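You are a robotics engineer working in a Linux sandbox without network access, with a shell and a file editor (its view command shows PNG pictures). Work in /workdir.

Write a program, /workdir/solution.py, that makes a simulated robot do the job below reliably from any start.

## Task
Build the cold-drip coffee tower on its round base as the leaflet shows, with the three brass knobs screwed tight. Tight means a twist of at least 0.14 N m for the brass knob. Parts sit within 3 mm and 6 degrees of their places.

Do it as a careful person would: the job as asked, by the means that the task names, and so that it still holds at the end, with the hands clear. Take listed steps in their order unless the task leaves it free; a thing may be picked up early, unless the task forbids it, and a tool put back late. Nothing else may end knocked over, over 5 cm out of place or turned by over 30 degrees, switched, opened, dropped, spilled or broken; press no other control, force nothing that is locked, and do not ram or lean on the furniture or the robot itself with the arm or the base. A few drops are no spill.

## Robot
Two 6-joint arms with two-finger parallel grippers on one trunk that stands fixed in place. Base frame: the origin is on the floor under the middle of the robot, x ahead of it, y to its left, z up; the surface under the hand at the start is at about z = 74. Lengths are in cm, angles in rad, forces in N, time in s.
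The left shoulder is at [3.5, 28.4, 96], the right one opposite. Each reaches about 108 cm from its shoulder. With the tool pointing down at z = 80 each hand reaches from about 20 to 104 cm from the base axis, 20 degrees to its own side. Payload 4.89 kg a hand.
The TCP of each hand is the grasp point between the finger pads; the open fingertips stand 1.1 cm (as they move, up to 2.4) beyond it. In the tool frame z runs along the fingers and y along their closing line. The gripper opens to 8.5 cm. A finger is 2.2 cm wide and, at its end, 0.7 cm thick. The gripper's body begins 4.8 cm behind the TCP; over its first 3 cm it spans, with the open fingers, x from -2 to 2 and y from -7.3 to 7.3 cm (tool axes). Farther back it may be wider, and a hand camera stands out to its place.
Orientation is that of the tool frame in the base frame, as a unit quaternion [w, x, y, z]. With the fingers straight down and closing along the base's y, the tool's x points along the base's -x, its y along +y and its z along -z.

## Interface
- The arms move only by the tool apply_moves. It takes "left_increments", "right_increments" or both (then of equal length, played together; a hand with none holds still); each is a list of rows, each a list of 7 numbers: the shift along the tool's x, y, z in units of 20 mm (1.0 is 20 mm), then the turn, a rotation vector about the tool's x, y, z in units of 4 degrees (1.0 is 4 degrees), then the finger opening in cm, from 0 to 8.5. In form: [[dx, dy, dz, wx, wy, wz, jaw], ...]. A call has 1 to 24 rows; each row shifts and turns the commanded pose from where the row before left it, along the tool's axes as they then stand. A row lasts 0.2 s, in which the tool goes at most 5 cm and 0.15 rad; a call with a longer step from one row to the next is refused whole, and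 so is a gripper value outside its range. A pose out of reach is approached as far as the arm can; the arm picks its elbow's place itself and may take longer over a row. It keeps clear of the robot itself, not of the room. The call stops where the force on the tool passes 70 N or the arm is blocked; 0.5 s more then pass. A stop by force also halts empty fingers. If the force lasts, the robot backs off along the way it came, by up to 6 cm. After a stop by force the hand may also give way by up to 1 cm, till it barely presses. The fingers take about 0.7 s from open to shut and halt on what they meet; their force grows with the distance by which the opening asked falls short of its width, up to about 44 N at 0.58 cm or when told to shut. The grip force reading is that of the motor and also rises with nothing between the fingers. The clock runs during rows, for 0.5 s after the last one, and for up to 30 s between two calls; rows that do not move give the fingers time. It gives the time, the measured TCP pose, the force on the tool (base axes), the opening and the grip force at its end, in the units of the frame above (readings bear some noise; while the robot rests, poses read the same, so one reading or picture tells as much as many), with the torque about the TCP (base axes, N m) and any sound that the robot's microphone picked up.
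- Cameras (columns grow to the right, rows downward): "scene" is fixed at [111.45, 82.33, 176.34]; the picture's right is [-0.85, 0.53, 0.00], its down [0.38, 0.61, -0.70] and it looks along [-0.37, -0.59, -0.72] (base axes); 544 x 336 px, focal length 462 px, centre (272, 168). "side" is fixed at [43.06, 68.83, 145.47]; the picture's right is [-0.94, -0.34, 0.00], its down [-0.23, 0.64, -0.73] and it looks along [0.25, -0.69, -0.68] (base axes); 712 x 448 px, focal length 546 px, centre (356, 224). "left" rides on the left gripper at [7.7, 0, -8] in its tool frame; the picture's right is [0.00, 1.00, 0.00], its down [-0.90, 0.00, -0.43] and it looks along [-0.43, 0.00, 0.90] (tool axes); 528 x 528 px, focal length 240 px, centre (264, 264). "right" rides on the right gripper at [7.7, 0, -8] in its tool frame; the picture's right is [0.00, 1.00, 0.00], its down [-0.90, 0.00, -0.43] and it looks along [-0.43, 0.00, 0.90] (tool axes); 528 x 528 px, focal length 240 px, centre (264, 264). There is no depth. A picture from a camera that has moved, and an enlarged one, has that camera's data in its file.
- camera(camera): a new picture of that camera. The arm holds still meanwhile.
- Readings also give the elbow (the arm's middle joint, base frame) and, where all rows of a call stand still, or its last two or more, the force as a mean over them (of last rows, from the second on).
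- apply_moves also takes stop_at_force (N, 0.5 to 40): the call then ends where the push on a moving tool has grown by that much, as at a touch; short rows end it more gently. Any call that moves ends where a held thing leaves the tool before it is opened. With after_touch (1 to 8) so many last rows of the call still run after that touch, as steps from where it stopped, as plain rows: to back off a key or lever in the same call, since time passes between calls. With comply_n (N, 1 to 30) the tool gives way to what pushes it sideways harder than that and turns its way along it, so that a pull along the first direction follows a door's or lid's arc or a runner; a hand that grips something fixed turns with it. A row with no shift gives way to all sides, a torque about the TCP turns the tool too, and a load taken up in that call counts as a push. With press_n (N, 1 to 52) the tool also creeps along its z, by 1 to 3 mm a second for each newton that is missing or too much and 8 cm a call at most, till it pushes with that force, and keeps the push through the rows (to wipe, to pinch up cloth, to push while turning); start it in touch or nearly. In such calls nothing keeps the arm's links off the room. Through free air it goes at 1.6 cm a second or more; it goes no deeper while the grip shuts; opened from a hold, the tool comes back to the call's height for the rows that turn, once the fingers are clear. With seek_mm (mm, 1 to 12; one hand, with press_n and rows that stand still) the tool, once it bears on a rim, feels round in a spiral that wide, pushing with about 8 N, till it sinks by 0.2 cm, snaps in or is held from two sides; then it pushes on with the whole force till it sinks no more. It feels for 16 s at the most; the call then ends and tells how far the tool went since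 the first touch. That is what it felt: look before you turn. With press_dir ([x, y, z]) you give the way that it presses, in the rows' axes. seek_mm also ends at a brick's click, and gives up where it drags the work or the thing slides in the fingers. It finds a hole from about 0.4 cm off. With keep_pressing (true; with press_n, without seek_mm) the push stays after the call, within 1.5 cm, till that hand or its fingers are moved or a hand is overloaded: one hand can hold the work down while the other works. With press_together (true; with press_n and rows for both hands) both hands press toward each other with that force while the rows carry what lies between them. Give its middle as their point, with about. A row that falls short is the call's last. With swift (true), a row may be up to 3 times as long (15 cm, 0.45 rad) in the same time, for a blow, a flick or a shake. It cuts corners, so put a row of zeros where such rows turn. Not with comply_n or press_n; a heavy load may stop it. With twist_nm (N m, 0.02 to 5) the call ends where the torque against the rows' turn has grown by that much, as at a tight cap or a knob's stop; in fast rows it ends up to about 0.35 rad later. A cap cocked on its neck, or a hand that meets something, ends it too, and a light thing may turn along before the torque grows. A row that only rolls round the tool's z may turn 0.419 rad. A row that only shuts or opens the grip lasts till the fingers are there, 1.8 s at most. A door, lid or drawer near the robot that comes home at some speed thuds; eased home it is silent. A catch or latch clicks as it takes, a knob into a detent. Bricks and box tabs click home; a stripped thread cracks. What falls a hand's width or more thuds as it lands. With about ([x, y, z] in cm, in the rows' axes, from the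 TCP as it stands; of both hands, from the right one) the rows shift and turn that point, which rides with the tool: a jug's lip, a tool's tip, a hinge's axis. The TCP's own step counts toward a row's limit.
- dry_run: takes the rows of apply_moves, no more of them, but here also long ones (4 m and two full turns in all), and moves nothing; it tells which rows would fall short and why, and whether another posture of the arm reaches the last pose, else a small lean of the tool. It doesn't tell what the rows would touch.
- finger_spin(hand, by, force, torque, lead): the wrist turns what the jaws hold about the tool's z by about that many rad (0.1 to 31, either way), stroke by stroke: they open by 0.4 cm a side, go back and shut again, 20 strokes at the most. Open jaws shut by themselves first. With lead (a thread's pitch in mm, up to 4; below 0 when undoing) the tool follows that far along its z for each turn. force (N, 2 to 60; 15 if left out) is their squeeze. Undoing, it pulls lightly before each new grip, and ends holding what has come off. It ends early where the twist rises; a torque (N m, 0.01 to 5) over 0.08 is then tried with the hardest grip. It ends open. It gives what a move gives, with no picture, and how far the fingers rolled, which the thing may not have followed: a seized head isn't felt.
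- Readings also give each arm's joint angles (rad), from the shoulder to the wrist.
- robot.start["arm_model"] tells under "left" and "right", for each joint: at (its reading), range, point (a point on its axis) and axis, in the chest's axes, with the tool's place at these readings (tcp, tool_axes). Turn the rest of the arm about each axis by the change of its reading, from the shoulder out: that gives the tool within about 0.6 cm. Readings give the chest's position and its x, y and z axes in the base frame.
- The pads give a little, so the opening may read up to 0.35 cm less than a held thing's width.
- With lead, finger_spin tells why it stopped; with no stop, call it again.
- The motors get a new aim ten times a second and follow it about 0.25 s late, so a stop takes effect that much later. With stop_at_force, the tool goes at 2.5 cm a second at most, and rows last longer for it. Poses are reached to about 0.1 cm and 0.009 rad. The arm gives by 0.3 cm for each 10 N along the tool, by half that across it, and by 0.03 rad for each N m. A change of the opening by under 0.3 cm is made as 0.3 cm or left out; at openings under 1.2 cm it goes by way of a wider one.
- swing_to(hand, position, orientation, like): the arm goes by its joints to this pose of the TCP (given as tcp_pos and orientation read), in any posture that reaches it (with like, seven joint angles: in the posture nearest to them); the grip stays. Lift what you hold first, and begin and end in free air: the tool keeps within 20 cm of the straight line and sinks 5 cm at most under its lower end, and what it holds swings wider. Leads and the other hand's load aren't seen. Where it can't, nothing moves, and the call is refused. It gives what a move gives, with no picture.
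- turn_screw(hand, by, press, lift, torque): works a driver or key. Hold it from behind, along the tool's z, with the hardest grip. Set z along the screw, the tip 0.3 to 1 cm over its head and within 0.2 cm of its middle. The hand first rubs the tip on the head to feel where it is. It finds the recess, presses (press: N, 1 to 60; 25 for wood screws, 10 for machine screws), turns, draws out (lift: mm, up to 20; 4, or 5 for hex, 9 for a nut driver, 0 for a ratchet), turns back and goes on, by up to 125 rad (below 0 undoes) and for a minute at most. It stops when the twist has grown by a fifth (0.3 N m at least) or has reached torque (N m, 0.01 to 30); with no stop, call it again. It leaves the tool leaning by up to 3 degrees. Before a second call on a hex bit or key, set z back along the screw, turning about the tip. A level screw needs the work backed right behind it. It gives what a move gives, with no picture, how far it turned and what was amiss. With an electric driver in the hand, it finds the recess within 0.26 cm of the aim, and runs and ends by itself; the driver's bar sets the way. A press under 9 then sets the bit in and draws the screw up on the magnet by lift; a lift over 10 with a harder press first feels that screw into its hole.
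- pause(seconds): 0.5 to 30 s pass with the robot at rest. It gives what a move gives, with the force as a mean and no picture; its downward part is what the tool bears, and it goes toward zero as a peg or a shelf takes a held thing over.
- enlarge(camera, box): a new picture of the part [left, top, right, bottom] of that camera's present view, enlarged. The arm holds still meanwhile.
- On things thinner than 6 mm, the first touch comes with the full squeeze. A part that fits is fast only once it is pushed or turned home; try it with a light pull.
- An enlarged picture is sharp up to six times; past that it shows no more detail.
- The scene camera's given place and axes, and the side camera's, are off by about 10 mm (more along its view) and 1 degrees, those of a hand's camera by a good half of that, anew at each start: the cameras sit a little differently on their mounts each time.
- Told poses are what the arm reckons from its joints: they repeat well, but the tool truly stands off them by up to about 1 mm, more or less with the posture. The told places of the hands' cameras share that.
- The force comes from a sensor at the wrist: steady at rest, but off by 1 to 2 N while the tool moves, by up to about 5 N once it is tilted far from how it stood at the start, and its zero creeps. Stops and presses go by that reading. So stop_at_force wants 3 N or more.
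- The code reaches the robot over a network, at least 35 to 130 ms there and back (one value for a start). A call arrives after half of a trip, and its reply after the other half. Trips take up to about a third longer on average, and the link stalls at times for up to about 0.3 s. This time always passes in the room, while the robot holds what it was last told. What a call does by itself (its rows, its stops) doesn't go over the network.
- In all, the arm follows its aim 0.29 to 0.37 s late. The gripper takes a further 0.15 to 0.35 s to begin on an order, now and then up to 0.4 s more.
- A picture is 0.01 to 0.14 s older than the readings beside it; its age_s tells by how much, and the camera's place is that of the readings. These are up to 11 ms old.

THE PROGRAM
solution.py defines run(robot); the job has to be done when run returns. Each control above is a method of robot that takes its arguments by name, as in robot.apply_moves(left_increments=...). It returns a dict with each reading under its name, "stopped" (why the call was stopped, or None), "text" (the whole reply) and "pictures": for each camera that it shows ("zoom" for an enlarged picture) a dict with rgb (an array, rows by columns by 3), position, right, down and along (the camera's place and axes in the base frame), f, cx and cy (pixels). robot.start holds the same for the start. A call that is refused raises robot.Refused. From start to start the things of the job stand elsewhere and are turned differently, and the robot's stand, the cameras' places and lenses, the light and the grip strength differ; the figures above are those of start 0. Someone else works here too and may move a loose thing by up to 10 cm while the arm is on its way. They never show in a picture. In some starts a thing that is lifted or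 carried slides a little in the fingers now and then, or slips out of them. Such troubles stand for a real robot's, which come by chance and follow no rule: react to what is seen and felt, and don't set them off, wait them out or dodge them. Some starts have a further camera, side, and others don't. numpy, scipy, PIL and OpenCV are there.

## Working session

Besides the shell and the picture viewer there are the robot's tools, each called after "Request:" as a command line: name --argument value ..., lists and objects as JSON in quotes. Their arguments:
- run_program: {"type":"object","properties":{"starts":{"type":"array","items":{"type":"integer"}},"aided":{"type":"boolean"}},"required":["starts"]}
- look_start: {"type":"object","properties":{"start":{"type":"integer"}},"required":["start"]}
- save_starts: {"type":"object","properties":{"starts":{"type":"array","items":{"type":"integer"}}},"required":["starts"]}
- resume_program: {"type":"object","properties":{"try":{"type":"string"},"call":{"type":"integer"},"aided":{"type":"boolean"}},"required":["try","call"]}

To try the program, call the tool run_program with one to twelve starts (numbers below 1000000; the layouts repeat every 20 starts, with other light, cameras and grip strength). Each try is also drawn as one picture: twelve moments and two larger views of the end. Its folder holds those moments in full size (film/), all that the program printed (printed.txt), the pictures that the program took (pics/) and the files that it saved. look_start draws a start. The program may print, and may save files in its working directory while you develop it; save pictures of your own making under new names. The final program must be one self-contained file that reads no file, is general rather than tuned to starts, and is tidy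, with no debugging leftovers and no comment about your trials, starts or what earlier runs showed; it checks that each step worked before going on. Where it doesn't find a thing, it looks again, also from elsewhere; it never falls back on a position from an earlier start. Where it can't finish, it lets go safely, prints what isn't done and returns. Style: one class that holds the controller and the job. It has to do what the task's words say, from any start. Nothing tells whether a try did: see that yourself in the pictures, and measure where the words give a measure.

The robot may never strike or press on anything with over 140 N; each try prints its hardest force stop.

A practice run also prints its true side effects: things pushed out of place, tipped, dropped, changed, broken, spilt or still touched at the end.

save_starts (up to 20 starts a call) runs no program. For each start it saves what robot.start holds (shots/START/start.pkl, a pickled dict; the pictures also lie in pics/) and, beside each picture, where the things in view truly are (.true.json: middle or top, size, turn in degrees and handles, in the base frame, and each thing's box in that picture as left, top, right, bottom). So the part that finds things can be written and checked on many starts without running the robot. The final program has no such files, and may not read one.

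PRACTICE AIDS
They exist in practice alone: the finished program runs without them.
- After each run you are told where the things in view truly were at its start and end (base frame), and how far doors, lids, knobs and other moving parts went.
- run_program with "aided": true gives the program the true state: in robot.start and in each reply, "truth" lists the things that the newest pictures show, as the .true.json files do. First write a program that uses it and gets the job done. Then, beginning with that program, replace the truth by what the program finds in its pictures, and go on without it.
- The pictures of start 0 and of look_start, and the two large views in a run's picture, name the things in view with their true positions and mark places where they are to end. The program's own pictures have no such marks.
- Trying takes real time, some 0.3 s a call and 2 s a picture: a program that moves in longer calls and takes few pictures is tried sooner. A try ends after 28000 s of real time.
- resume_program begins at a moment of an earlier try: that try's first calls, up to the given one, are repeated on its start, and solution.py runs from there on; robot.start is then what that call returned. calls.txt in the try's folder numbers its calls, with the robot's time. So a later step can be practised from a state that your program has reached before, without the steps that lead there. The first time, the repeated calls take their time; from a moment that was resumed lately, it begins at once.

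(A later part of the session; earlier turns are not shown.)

View /workdir/v/a.png

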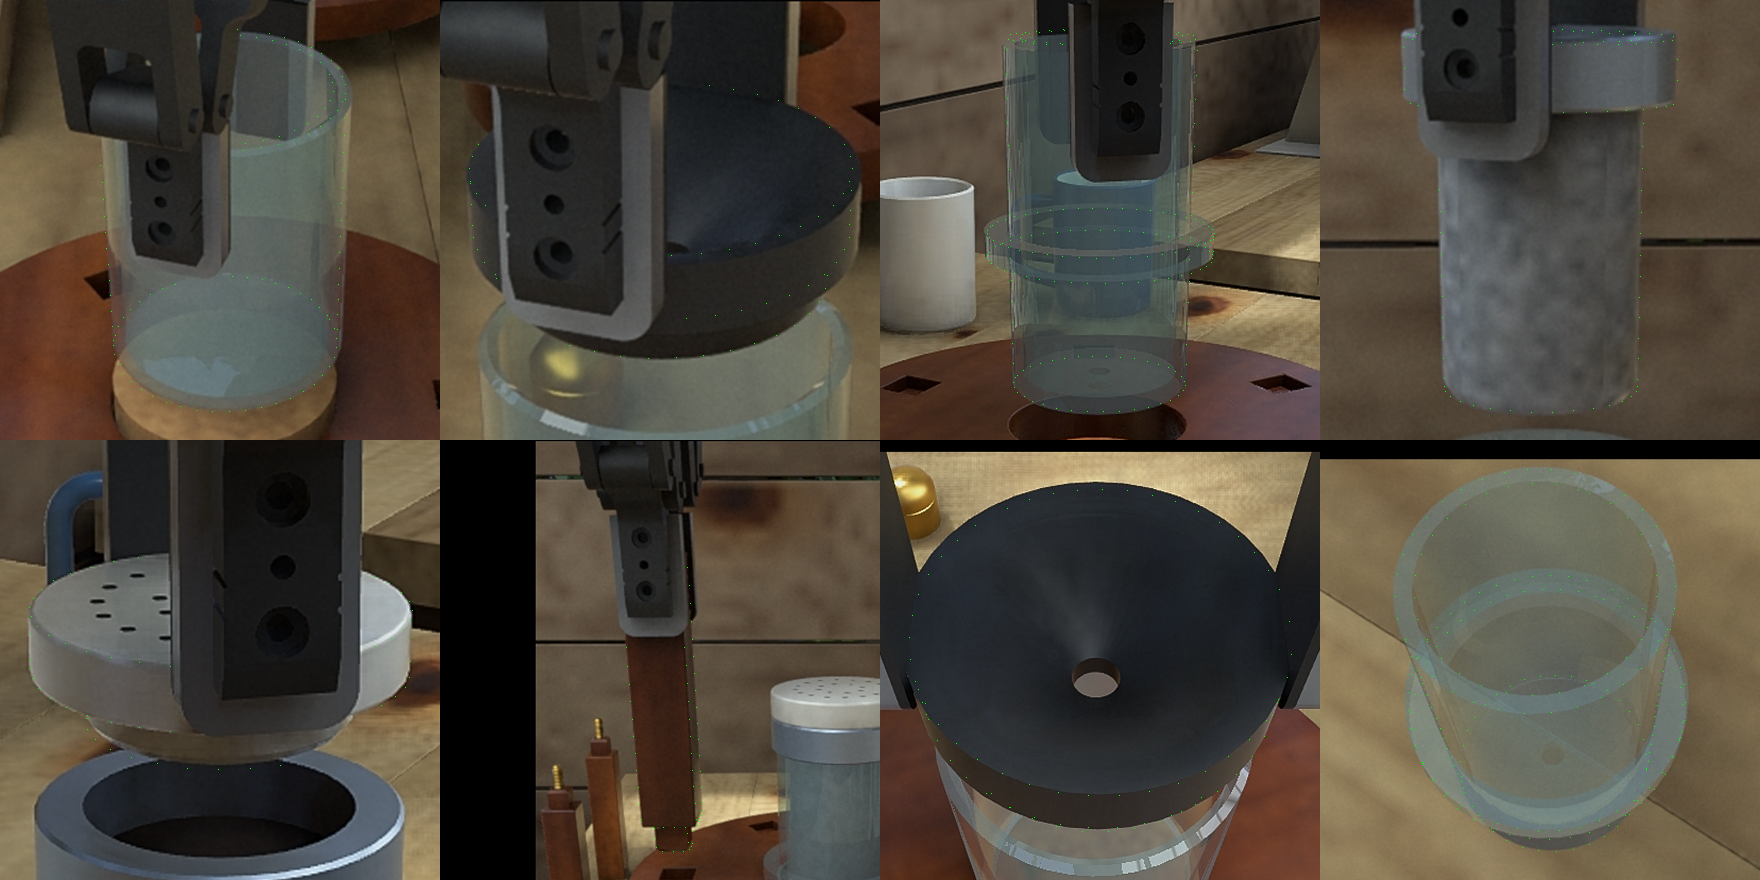

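```bash
cd /workdir; ls; cat build.sh; cat res.py; wc -l src/*
```

```text
__pycache__
build.sh
dev.py
dv.py
e1.py
e2.py
e3.py
e4.py
e5.py
lg.py
lib0.py
meas.py
mk.sh
mont.py
pics
refine.py
res.py
runs
shots
solution.py
src
start0
t1.py
t2.py
t3.py
t_all.py
t_ba.py
t_cal.py
t_det.py
t_m2.py
t_ortho.py
t_v.py
tools_m.py
v
#!/bin/bash
cd /workdir; cat src/[0-9]*.py "$@" > solution.py; python3 -m py_compile solution.py && echo built
#!/usr/bin/env python3
import sys,pickle,zlib,base64,subprocess
run,n,last=sys.argv[1],int(sys.argv[2]),int(sys.argv[3])
L,S=pickle.load(open(f'runs/{run}/log.pkl','rb'))
open('/tmp/o.py','w').write('STATE = (%d, %r); LAST = %d\n'%(n,base64.b64encode(zlib.compress(S[n])).decode(),last)+(sys.argv[4] if len(sys.argv)>4 else '')+'\n')
subprocess.run(['./build.sh','dev.py','/tmp/o.py'])
   78 src/10_head.py
  112 src/20_shapes.py
  357 src/30_vision.py
  170 src/40_hand.py
  422 src/50_builder.py
 1139 total
```

```bash
cd /workdir; cat src/10_head.py src/20_shapes.py
```

```text
"""Builds the cold-drip coffee tower in the order of its leaflet.

Lengths are in cm and angles in rad. A pose is a 4 x 4 matrix. A part's own frame has its
origin in the middle of its underside and its z along its axis.
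"""
from itertools import product
from types import SimpleNamespace as Record

import cv2
import numpy as np
from scipy.spatial.distance import cdist
from scipy.spatial.transform import Rotation

X, Y, Z = np.eye(3)
HANDS = ("left", "right")
OTHER = {"left": "right", "right": "left"}


# ---------------------------------------------------------------- poses

def turn(vector):
    return Rotation.from_rotvec(vector).as_matrix()


def turn_vector(matrix):
    return Rotation.from_matrix(matrix[:3, :3]).as_rotvec()


def pose_of(place=(0, 0, 0), axes=np.eye(3)):
    pose = np.eye(4)
    pose[:3, :3], pose[:3, 3] = axes, place
    return pose


def upright(place, yaw=0.0):
    return pose_of(place, turn(Z * yaw))


def shifted(pose, shift):
    return pose_of(pose[:3, 3] + shift, pose[:3, :3])


def inverse(pose):
    return pose_of(-pose[:3, 3] @ pose[:3, :3], pose[:3, :3].T)


def carry(pose, points):
    return np.asarray(points, float) @ pose[:3, :3].T + pose[:3, 3]


def norm(vectors):
    return np.linalg.norm(vectors, axis=-1)


def unit(vectors):
    return vectors / np.maximum(norm(vectors), 1e-9)[..., None]


def wrap(angle, period=2 * np.pi):
    return (angle + period / 2) % period - period / 2


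def bearing(vector):
    return np.arctan2(vector[1], vector[0])


def radial(angles):
    angles = np.asarray(angles, float)
    return np.stack([np.cos(angles), np.sin(angles), 0 * angles], -1)


def yaw_of(pose):
    return bearing(pose[:3, 0])


def lean_of(pose):
    return np.arccos(np.clip(pose[2, 2], -1, 1))


# ---------------------------------------------------------------- the parts

SOCKET_RADIUS = 6.2     # of the circle on which the square sockets lie
SOCKET_HALF = 0.64
EDGE_STEP = 0.2         # between the points that sample an edge


def circle_edge(radius, z):
    angles = np.linspace(0, 2 * np.pi, int(np.clip(2 * np.pi * radius / EDGE_STEP, 16, 120)), False)
    return np.hstack([radius * radial(angles) + z * Z, radial(angles + np.pi / 2)])


def straight_edge(start, end):
    count = int(np.clip(norm(end - start) / EDGE_STEP, 3, 30))
    points = start + np.linspace(0, 1, count + 2)[1:-1, None] * (end - start)
    return np.hstack([points, np.tile(unit(end - start), (count, 1))])


def square_corners(half, middle, yaw=0.0):
    return middle + half * np.sqrt(2) * radial(yaw + np.pi / 4 + np.arange(4) * np.pi / 2)


def square_edge(half, middle, yaw=0.0):
    corners = square_corners(half, middle, yaw)
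    return np.vstack([straight_edge(corners[i - 1], corners[i]) for i in range(4)])


def socket_angles(count):
    return np.arange(count) * 2 * np.pi / count


def shape(rounds=(), squares=(), bores=(), circles=(), sockets=0, dome=0.0, glass=False, tint=(0, 0, 0)):
    """A part made of round and square pieces and bores, each (radius or half width, from z, to z).

    tint is how it differs from the table in brightness, redness and yellowness.
    """
    height = max(piece[2] for piece in (*rounds, *squares))
    edges = [circle_edge(r, z) for r, *ends in rounds for z in ends]
    edges += [circle_edge(r, top) for r, _, top in bores] + [circle_edge(r, z) for r, z in circles]
    for half, bottom, top in squares:
        edges += [square_edge(half, bottom * Z), square_edge(half, top * Z)]
        edges += [straight_edge(c + bottom * Z, c + top * Z) for c in square_corners(half, 0 * Z)]
    edges += [square_edge(SOCKET_HALF, SOCKET_RADIUS * radial(a) + height * Z, a) for a in socket_angles(sockets)]
    radius = max([piece[0] for piece in rounds] + [piece[0] * np.sqrt(2) for piece in squares])
    return Record(rounds=rounds, squares=squares, bores=bores, sockets=sockets, dome=dome, glass=glass,
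                  edges=np.vstack(edges), height=height + dome, radius=radius, tint=np.array(tint))


WOOD, GLASS, BRASS = (-0.6, 0.45, 0.05), (-0.05, -0.17, -0.2), (-0.3, 0.06, 0.55)
SHAPES = {
    "base": shape([(8.8, 0, 2.4)], bores=[(2.96, 2.0, 2.4)], sockets=3, tint=WOOD),
    "coaster": shape([(2.9, 0, 1.2)], tint=(0.0, 0.1, 0.08)),
    "carafe": shape([(2.85, 0, 7.3)], bores=[(2.57, 0.4, 7.3)], glass=True, tint=GLASS),
    "funnel": shape([(2.5, 0, 0.8), (2.8, 0.8, 1.8)], tint=(-0.8, -0.25, -0.5)),
    "long post": shape(squares=[(0.6, 0, 1.1), (0.99, 1.1, 13.7), (0.6, 13.7, 14.65)], tint=WOOD),
    "middle shelf": shape([(7.95, 0, 1.4)], bores=[(2.35, 0, 1.4)], sockets=6, tint=WOOD),
    "brew cylinder": shape([(2.27, 0, 8.6), (2.85, 3.4, 4.0)], bores=[(1.97, 0.4, 8.6)], glass=True, tint=GLASS),
    "basket": shape([(1.9, 0.2, 5.6), (2.5, 5.6, 6.7)], bores=[(1.85, 5.4, 6.7)], tint=(0.2, -0.28, -0.55)),
    "shower disk": shape([(1.78, 0, 0.75), (2.5, 0.75, 1.6)], tint=(0.5, -0.2, -0.38)),
    "short post": shape([(0.3, 11.6, 13.1)], [(0.6, 0, 1.1), (0.99, 1.1, 10.6), (0.6, 10.6, 11.55)], tint=WOOD),
    "top shelf": shape([(7.95, 0, 1.4)], bores=[(2.35, 0, 1.4)], sockets=3, tint=WOOD),
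    "knob": shape([(1.0, 0, 1.27)], dome=1.0, tint=BRASS),
    "flask": shape([(2.28, 0, 2.0), (2.87, 2.0, 10.0)], bores=[(2.57, 2.4, 10.0)],
                   circles=[(0.9, 4.0), (0.45, 4.0)], glass=True, tint=GLASS),
    "valve stem": shape([(0.4, 0.6, 10.6), (0.6, 10.6, 13.0)], tint=BRASS),
    "flask lid": shape([(2.5, 0, 0.8), (2.87, 0.8, 1.85)], bores=[(0.7, 0, 1.85)], tint=WOOD),
    "rack": shape(squares=[(6.3, 0, 3.0)]),
}
RACK = [(name, (u, v, 1.9)) for name, v in (("long post", -3), ("short post", 3)) for u in (-6, 0, 6)]
RACK.append(("valve stem", (10.2, 0, 0.6)))


def depth_in(form, points):
    """How deep points, in the part's frame, lie inside it; negative outside."""
    z, round_r, square_r = points[..., 2], norm(points[..., :2]), np.abs(points[..., :2]).max(-1)
    depth = np.full(z.shape, -np.inf)
    for pieces, r in ((form.rounds, round_r), (form.squares, square_r)):
        for size, bottom, top in pieces:
            depth = np.maximum(depth, np.minimum(size - r, np.minimum(z - bottom, top - z)))
    if form.dome:
        depth = np.maximum(depth, form.dome - norm(points - (form.height - form.dome) * Z))
    for size, bottom, _ in form.bores:
        depth = np.minimum(depth, np.maximum(round_r - size, bottom - z if bottom else -np.inf))
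    return depth


def outline(form, eye):
    """The edges (points and directions) that an eye sees of a part, all in the part's frame."""
    edges = [form.edges]
    for radius, bottom, top in form.rounds:
        if norm(eye[:2]) > 1.1 * radius:
            for side in radius * radial(bearing(eye) + np.array([-1, 1]) * np.arccos(radius / norm(eye[:2]))):
                edges.append(straight_edge(side + bottom * Z, side + top * Z))
    if form.dome:
        middle = (form.height - form.dome) * Z
        sight = unit(eye - middle)
        across = unit(np.cross(Z, sight))
        axes = np.array([across, np.cross(sight, across), sight])
        arc = circle_edge(form.dome, 0)
        arc = arc[arc[:, 1] > 0]
        edges.append(np.hstack([arc[:, :3] @ axes + middle, arc[:, 3:] @ axes]))
    edges = np.vstack(edges)
    if not form.glass:
        edges = edges[depth_in(form, sight_lines(edges[:, :3], eye)).max(1) < 0.01]
    return edges[:, :3], edges[:, 3:]


def sight_lines(points, eye):
    distances = np.concatenate([np.geomspace(0.06, 3, 16), np.arange(3.8, 24, 0.8)])
    return points[:, None] + np.minimum(distances, norm(eye - points)[:, None])[..., None] * unit(eye - points)[:, None]
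```

```bash
cd /workdir; cat src/30_vision.py
```

```text
# ---------------------------------------------------------------- seeing

CAMERA_PLACE = np.array([7.7, 0.0, -8.0])   # in the tool's frame
CAMERA_PITCH = 0.445                        # between its line of sight and the tool's z
CAMERA = pose_of(CAMERA_PLACE, turn(-Y * CAMERA_PITCH) @ turn(Z * np.pi / 2))
PICTURE_SIZE, FOCAL_LENGTH = 528, 240
FAINT = 0.08                                # the step in a picture that counts as half an edge


def colour_planes(rgb):
    """Brightness, redness and yellowness, on log scales so that shade leaves the last two alone."""
    r, g, b = np.moveaxis(np.log(cv2.GaussianBlur(rgb.astype(np.float32), (0, 0), 0.8) + 12), -1, 0)
    return np.dstack([(r + g + b) / 3, r - g, g - b])


def project(view, points):
    local = carry(inverse(view.pose), points)
    return view.middle + view.f * local[..., :2] / np.maximum(local[..., 2:], 1e-3)


def sample(view, points):
    """The colours at which a view shows points, and which of them lie in the picture."""
    pixels = (project(view, points) - 0.5).astype(np.float32)
    flat = pixels.reshape(len(pixels), -1, 2)
    colours = cv2.remap(view.image, flat, None, cv2.INTER_LINEAR, borderMode=cv2.BORDER_REPLICATE)
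    return colours.reshape(*pixels.shape[:-1], 3), ((pixels > 1) & (pixels < PICTURE_SIZE - 2)).all(-1)


def behind_fingers(view, points):
    """Which points the camera's own gripper hides."""
    to_tool = inverse(view.tool)
    eye, local = carry(to_tool, view.pose[:3, 3]), carry(to_tool, points)
    hidden = np.zeros(local.shape[:-1], bool)
    for x in (2.0, 1.2, 0.4, -0.4, -1.2):
        share = (eye[0] - x) / np.maximum(eye[0] - local[..., 0], 1e-6)
        y, z = (np.abs(eye[1] + share * (local[..., 1] - eye[1])), eye[2] + share * (local[..., 2] - eye[2]))
        tip = tip_length(view.gap)
        pad = (x < 1.5) & (z < tip + 0.1) & (y > view.gap / 2 - 0.05) & (y < view.gap / 2 + 1.6)
        links = (z < tip - 3.2) & ((y > view.gap / 2 - 0.1 + 0.7 * np.minimum(z - tip + 4.5, 0)) | (z < -4.3))
        hidden |= (share < 1) & (pad | links)
    return hidden


def behind_other_arm(view, points):
    middles, radii = view.other_arm
    sights, middles = points - view.pose[:3, 3], middles[0] - view.pose[:3, 3]
    along = np.minimum(unit(sights) @ middles.T, norm(sights)[:, None])
    aside = norm(middles) ** 2 - 2 * along * (unit(sights) @ middles.T) + along ** 2
    return ((aside < (1.15 * radii) ** 2) & (along > 0)).any(1)


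def seen_edges(view, form, pose, screens=()):
    """The edge points of a part that a view shows, with their directions along and across the edge."""
    eye = view.pose[:3, 3]
    points, along = outline(form, carry(inverse(pose), eye))
    points, along = carry(pose, points), along @ pose[:3, :3].T
    across = np.cross(unit(points - eye), along)
    keep = (norm(across) > 0.2) & ~behind_fingers(view, points) & ~behind_other_arm(view, points)
    for screen in screens:
        if not screen.form.glass and norm(screen.pose[:3, 3] - pose[:3, 3]) < 30:
            keep &= depth_in(screen.form, carry(inverse(screen.pose), sight_lines(points, eye))).max(1) < 0.03
    return points[keep], along[keep], unit(across[keep])


def find_edges(view, points, along, across, reach):
    """For each model point, the offset of the best edge across it within reach, and its strength (0 to 1)."""
    pixel = norm(points - view.pose[:3, 3]).mean() / view.f
    reach = max(reach, 1.5 * pixel)
    step = max(0.6 * pixel, reach / 16)
    count = int(np.ceil(reach / step))
    offsets = np.arange(-count - 3, count + 4) * step
    line = points[:, None] + offsets[:, None] * across[:, None]
    colours, inside = zip(*(sample(view, line + s * along[:, None]) for s in (-0.07, 0.0, 0.07)))
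    profile = np.mean(colours, 0) * (1.0, 1.4, 1.4)
    steps = norm(profile[:, 4:] - profile[:, :-4])
    before, here, after = steps[:, :-2], steps[:, 1:-1], steps[:, 2:]
    strength = here ** 2 / (here ** 2 + FAINT ** 2) * ((here >= before) & (here > after))
    merit = np.sqrt(here) * strength * np.exp(-2 * (offsets[3:-3] / reach) ** 2)
    best = (np.arange(len(points)), merit.argmax(1))
    fine = 0.5 * (after - before)[best] / np.maximum((2 * here - before - after)[best], 1e-6)
    return offsets[3:-3][best[1]] + step * np.clip(fine, -0.5, 0.5), strength[best] * inside[1].all(1), inside[1].all(1)


def edge_equations(view, form, pose, reach, screens=()):
    """One view's evidence on a part's pose: edge points, directions across, offsets and weights."""
    points, along, across = seen_edges(view, form, pose, screens)
    if len(points):
        offset, strength, inside = find_edges(view, points, along, across, reach)
        return points[inside], across[inside], offset[inside], strength[inside]
    return points, across, np.zeros(0), np.zeros(0)


def robust_step(rows, offsets, weights, scale, prior, drift):
    """Least squares that discounts outliers; drift is how far the unknowns have left their priors."""
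    step = np.zeros(rows.shape[1])
    stiffness = 1 / np.square(prior)
    for width in (2.0, 1.2, 0.8, 0.8):
        w = weights / (1 + ((offsets - rows @ step) / (width * scale)) ** 2) ** 2 / (9 * scale ** 2)
        step = np.linalg.solve((rows.T * w) @ rows + np.diag(stiffness), (rows.T * w) @ offsets - stiffness * drift)
    return step


def nudged(pose, step, frame):
    """A pose after a shift and a turn, both given in the axes and about the origin of a frame."""
    return frame @ pose_of(step[:3], turn(step[3:6])) @ inverse(frame) @ pose


def fit(views, form, pose, prior, reaches=(0.6, 0.4, 0.25, 0.15, 0.1, 0.1), frame=None, screens=()):
    """Fits a part's pose to the edges in views; returns it with the share of its edges that were found.

    prior holds how far it may be off in shift and turn, along the axes of frame.
    """
    drift, quality = np.zeros(6), 0.0
    for reach in reaches if views else ():
        about = pose_of(carry(pose, form.height / 2 * Z)) if frame is None else frame
        found = [edge_equations(view, form, pose, reach, screens) for view in views]
        points, across, offsets, weights = (np.concatenate(column) for column in zip(*found))
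        if len(points) < 12:
            return pose, 0.0
        rows = np.hstack([across @ about[:3, :3], np.cross(points - about[:3, 3], across) @ about[:3, :3]])
        step = robust_step(rows, offsets, weights, 0.4 * reach, np.asarray(prior), drift)
        pose, drift = nudged(pose, step, about), drift + step
        quality = np.mean(weights * (np.abs(offsets - rows @ step) < 0.07))
    return pose, quality


# ---------------------------------------------------------------- finding

TABLE = 74.0
CELL = 0.25
ON_TABLE = (1, 1, 1e-3, 1e-4, 1e-4, 1e-4)       # priors for fit
TURNED_ON_TABLE = (1, 1, 1e-3, 1e-4, 1e-4, 0.2)
PROPPED = (1, 1, 1, 0.15, 0.15, 0.2)


def table_tint(views):
    """The colour of the table top in a camera's views: that of most of their tan pixels."""
    pixels = np.vstack([view.image[::4, ::4].reshape(-1, 3) for view in views])
    return np.median(pixels[(pixels[:, 2] > 0.22) & (pixels[:, 1] < 0.45)], 0)


def level_grid(middle, half_sizes):
    xs, ys = (np.arange(m - h, m + h, CELL) for m, h in zip(middle, half_sizes))
    return np.dstack(np.broadcast_arrays(xs[:, None], ys[None], 0.0))


def plan_view(view, grid, z):
    """A view redrawn on a level plane, less the table's colour, and where it shows that plane."""
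    colours, inside = sample(view, grid + z * Z)
    inside[inside] = ~behind_fingers(view, grid[inside] + z * Z)
    return colours - view.table.astype(np.float32), inside.astype(np.float32)


def ring_kernel(inner, outer):
    size = int(outer / CELL) + 2
    a, b = np.mgrid[-size:size + 1, -size:size + 1] * CELL
    r = np.hypot(a, b)
    kernel = np.clip((outer - r) / CELL + 0.5, 0, 1) * np.clip((r - inner) / CELL + 0.5 + (inner <= 0), 0, 1)
    return (kernel / kernel.sum()).astype(np.float32), np.arctan2(b, a)


def ring_mean(image, inner, outer):
    return cv2.filter2D(image, -1, ring_kernel(inner, outer)[0], borderType=cv2.BORDER_CONSTANT)


def roundness(colours, inside, radius, slack):
    """How well the edges of a plan view follow a circle about each of its cells."""
    da, db = (cv2.Sobel(colours, -1, *order, scale=0.25) * np.float32((1.0, 1.4, 1.4)) for order in ((0, 1), (1, 0)))
    aa, bb, ab = (da * da).sum(2), (db * db).sum(2), (da * db).sum(2)
    gain = inside / (aa + bb + np.float32(FAINT ** 2))
    kernel, angle = ring_kernel(radius - slack, radius + slack)
    return sum(cv2.filter2D(field * gain, -1, (kernel * wave).astype(np.float32), borderType=cv2.BORDER_CONSTANT)
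               for field, wave in ((aa - bb, np.cos(2 * angle)), (2 * ab, np.sin(2 * angle))))


def face_of(form):
    """The ring (inner radius, outer radius, z) on which a standing part shows its own colour."""
    if form.glass:
        return 1.0, 0.8 * form.rounds[0][0], form.height / 2
    if form.dome:
        return 0.0, 0.8 * form.radius, form.height - form.dome
    return max([bore[0] + 0.1 for bore in form.bores], default=0.0), form.radius - 0.15, form.height


def likeness(form, colour):
    """How much a colour, taken relative to the table's, is that of a part (0 to 1)."""
    size = norm(form.tint[1:])
    along = colour[..., 1:] @ form.tint[1:] / size
    aside = colour[..., 1:] @ np.array([-form.tint[2], form.tint[1]]) / size
    miss = ((colour[..., 0] - form.tint[0]) / 0.6) ** 2 + ((along - size) / (0.03 + 0.45 * size)) ** 2
    return np.exp(-0.5 * (miss + (aside / (0.05 + 0.25 * size)) ** 2))


def peaks(score, grid, count, apart):
    score, places = score.copy(), []
    for _ in range(count):
        cell = np.unravel_index(score.argmax(), score.shape)
        if score[cell] <= 0.02:
            break
        places.append(grid[cell])
        score[norm(grid - grid[cell]) < apart] = 0
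    return places


def likely_places(views, form, grid, foot, count):
    """Where a round part may stand with its foot at a height, the likeliest place first."""
    inner, outer, face_z = face_of(form)
    radius, _, rim_z = max(form.rounds, key=lambda piece: piece[2])
    total, seen = 0.0, 0.0
    for view in views:
        colours, inside = plan_view(view, grid, foot + rim_z)
        if inside.any():
            edge = roundness(colours, inside, radius, 0.12 + 0.03 * radius)
            share = ring_mean(inside, 0, radius + 0.3)
            if face_z != rim_z:
                colours, inside = plan_view(view, grid, foot + face_z)
            tint = ring_mean(colours * inside[..., None], inner, outer) / (ring_mean(inside, inner, outer)[..., None] + 1e-3)
            total = total + share ** 2 * np.maximum(edge, 0) * (0.15 + likeness(form, tint))
            seen = seen + share ** 3
    return peaks(total / (seen + 0.4), grid, count, min(form.radius, 3.0)) if np.ndim(total) else []


def showing(views, form, pose):
    """The views that show most of a part."""
    points = carry(pose, form.edges[::7, :3])
    return [v for v in views if np.mean(sample(v, points[None])[1] & ~behind_fingers(v, points)) > 0.7]


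def colour_match(views, form, pose):
    inner, outer, z = face_of(form)
    points = carry(pose, np.linspace(inner, outer, 6)[1:-1, None, None] * radial(socket_angles(24)) + z * Z)
    matches = []
    for view in views:
        colours, inside = sample(view, points)
        inside &= ~behind_fingers(view, points)
        if inside.any():
            matches.append(likeness(form, np.median(colours[inside], 0) - view.table))
    return np.mean(matches) if matches else 0.0


def socket_yaw(views, form, pose):
    """The yaw at which the sockets of the base or a shelf fall on dark spots, and how dark the palest is."""
    angles = socket_angles(180)
    radii = SOCKET_RADIUS + np.linspace(-0.35, 0.35, 5)
    points = carry(pose, radii[:, None, None] * radial(angles) + form.height * Z)
    dark = []
    for view in views:
        colours, inside = sample(view, points)
        bright = colours[..., 0].mean(0)
        around = np.minimum(np.roll(bright, 6), np.roll(bright, -6))
        dark.append(np.where(inside.all(0), around - bright, np.nan))
    dark = np.nansum(dark, 0) / np.maximum(np.isfinite(dark).sum(0), 1)
    dark = np.mean([np.roll(dark, k) for k in (-1, 0, 1)], 0).reshape(form.sockets, -1)
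    best = np.minimum(dark, 0.5).mean(0).argmax()
    return angles[best], np.sort(dark[:, best])[form.sockets // 3]


def examine(views, name, pose):
    """Fits a part to where it roughly lies on the table; returns its pose and the trust in that (0 to 1)."""
    form = SHAPES[name]
    views = showing(views, form, pose)
    if not views:
        return pose, 0.0
    if not form.sockets:
        pose, quality = fit(views, form, pose, ON_TABLE, (0.4, 0.25, 0.15, 0.1))
        return pose, quality * np.sqrt(colour_match(views, form, pose))
    plain = shape(form.rounds, bores=form.bores)
    prior = (1, 1, 0.6, 1e-3, 1e-3, 0.2) if name == "base" else PROPPED
    pose, quality = fit(views, plain, pose, prior, (1.0, 0.8, 0.6, 0.4, 0.3))
    for _ in range(2):
        pose = pose @ upright(0 * Z, socket_yaw(views, form, pose)[0])
        pose, quality = fit(views, form, pose, prior, (0.6, 0.4, 0.25, 0.15, 0.1))
    six_holes = socket_yaw(views, SHAPES["middle shelf"], pose @ upright((form.height - 1.4) * Z))[1] > 0.15
    return pose, quality * (1.0 if six_holes == (form.sockets == 6) else 0.4)


def sightings_of(views, name, grid, table, count=5):
    """The places in a grid where a round part may be, as (trust, pose), the best first."""
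    foot = table + (1.2 if "shelf" in name else 0.0)
    found = [examine(views, name, upright(place + foot * Z))[::-1]
             for place in likely_places(views, SHAPES[name], grid, foot, count)]
    return sorted(found, key=lambda sighting: -sighting[0])



def fit_mount(views, rough):
    """Finds how a hand's camera sits on its mount from views all round the base, whose pose is roughly known.

    Returns the mount, the base's pose and the share of its edges that they explain.
    """
    form, mount, drift, sighted = SHAPES["base"], np.eye(4), np.zeros(12), []
    base = upright([*rough[:2, 3], TABLE], yaw_of(rough))
    for view in views:
        for trust, pose in sightings_of([view], "base", level_grid(rough[:2, 3], (13, 13)), rough[2, 3], 1):
            if trust > 0.55:
                pose = upright(pose[:3, 3], yaw_of(base) + wrap(yaw_of(pose) - yaw_of(base), 2 * np.pi / 3))
                sighted.append((view, inverse(view.pose) @ pose))
    if len(sighted) < 4:
        return mount, base, 0.0
    prior = np.array([2, 2, 0.08, 1e-3, 1e-3, 0.2] + [0.7] * 3 + [0.015] * 3)
    for stage, reach in enumerate((1.5, 0.6, 0.3, 0.2, 0.15, 0.1, 0.1, 0.1)):
        rows, offsets, weights = [], [], []
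        for view, sighting in sighted:
            view.pose = view.told @ mount
            pose = view.pose @ sighting if stage < 3 else base
            points, across, offset, weight = edge_equations(view, form, pose, 0.1 if stage < 3 else reach)
            axes, arm = view.pose[:3, :3], points - view.pose[:3, 3]
            rows.append(np.hstack([across, np.cross(points - base[:3, 3], across),
                                   -across @ axes, -np.cross(arm, across) @ axes]))
            offsets.append(offset + np.sum(across * (points - carry(base @ inverse(pose), points)), 1))
            weights.append(weight)
        rows, offsets, weights = np.vstack(rows), np.concatenate(offsets), np.concatenate(weights)
        step = robust_step(rows, offsets, weights, 0.4 * reach, prior, drift)
        base, mount = nudged(base, step, pose_of(base[:3, 3])), mount @ pose_of(step[6:9], turn(step[9:]))
        drift += step
    return mount, base, np.mean(weights * (np.abs(offsets - rows @ step) < 0.07))


def part_at(name, pose, trust=1.0):
    return Record(name=name, form=SHAPES[name], pose=pose, trust=trust)


def rack_pose(views, grid):
    """Where the rack stands, but for a half turn: where all views show wood at each of its six posts."""
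    hull, seen = 1.0, 0
    for view in views:
        plans = [plan_view(view, grid, TABLE + z) for z in (4.5, 7.5, 10.5)]
        wood = np.min([np.clip(c[..., 1] / 0.2, 0, 1) * np.clip(-c[..., 0] / 0.2, 0, 1) for c, _ in plans], 0)
        inside = np.min([inside for _, inside in plans], 0)
        hull, seen = np.minimum(hull, np.where(inside > 0, ring_mean(wood, 0, 0.8), 1)), seen + inside
    hull = np.sqrt(np.maximum(hull * (seen >= 2), 0)).astype(np.float32)
    posts = [place for name, place in RACK if "post" in name]
    gaps = [(u, v, 0) for u in (-3, 3) for v in (-3, 0, 3)]
    best = (0.0, np.eye(4))
    for yaw in np.linspace(0, np.pi, 45, False):
        kernel = np.zeros((61, 61), np.float32)
        for places, weight in ((posts, 1), (gaps, -1)):
            kernel[tuple(np.round(carry(upright(0 * Z, yaw), places)[:, :2].T / CELL).astype(int) + 30)] = weight
        score = cv2.filter2D(hull, -1, kernel, borderType=cv2.BORDER_CONSTANT)
        if score.max() > best[0]:
            best = (score.max(), upright(grid[np.unravel_index(score.argmax(), score.shape)] + TABLE * Z, yaw))
    return best[1]


def rack_parts(views, grid):
    """The rack, and the posts and the stem in it, the right way round."""
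    pose, choices = rack_pose(views, grid), []
    for rack in (pose, pose @ upright(0 * Z, np.pi)):
        blocks = [part_at("rack", rack @ pose_of(u * X)) for u in (-3.0, 6.0)]
        parts = [part_at(name, rack @ pose_of(place)) for name, place in RACK]
        for part in parts + parts:
            others = [other for other in blocks + parts if other is not part]
            part.pose, part.trust = fit(showing(views, part.form, part.pose), part.form, part.pose, TURNED_ON_TABLE,
                                        (0.6, 0.35, 0.2), screens=others)
        choices.append((sum(part.trust for part in parts), blocks, parts))
    return max(choices, key=lambda choice: choice[0])[1:]
```

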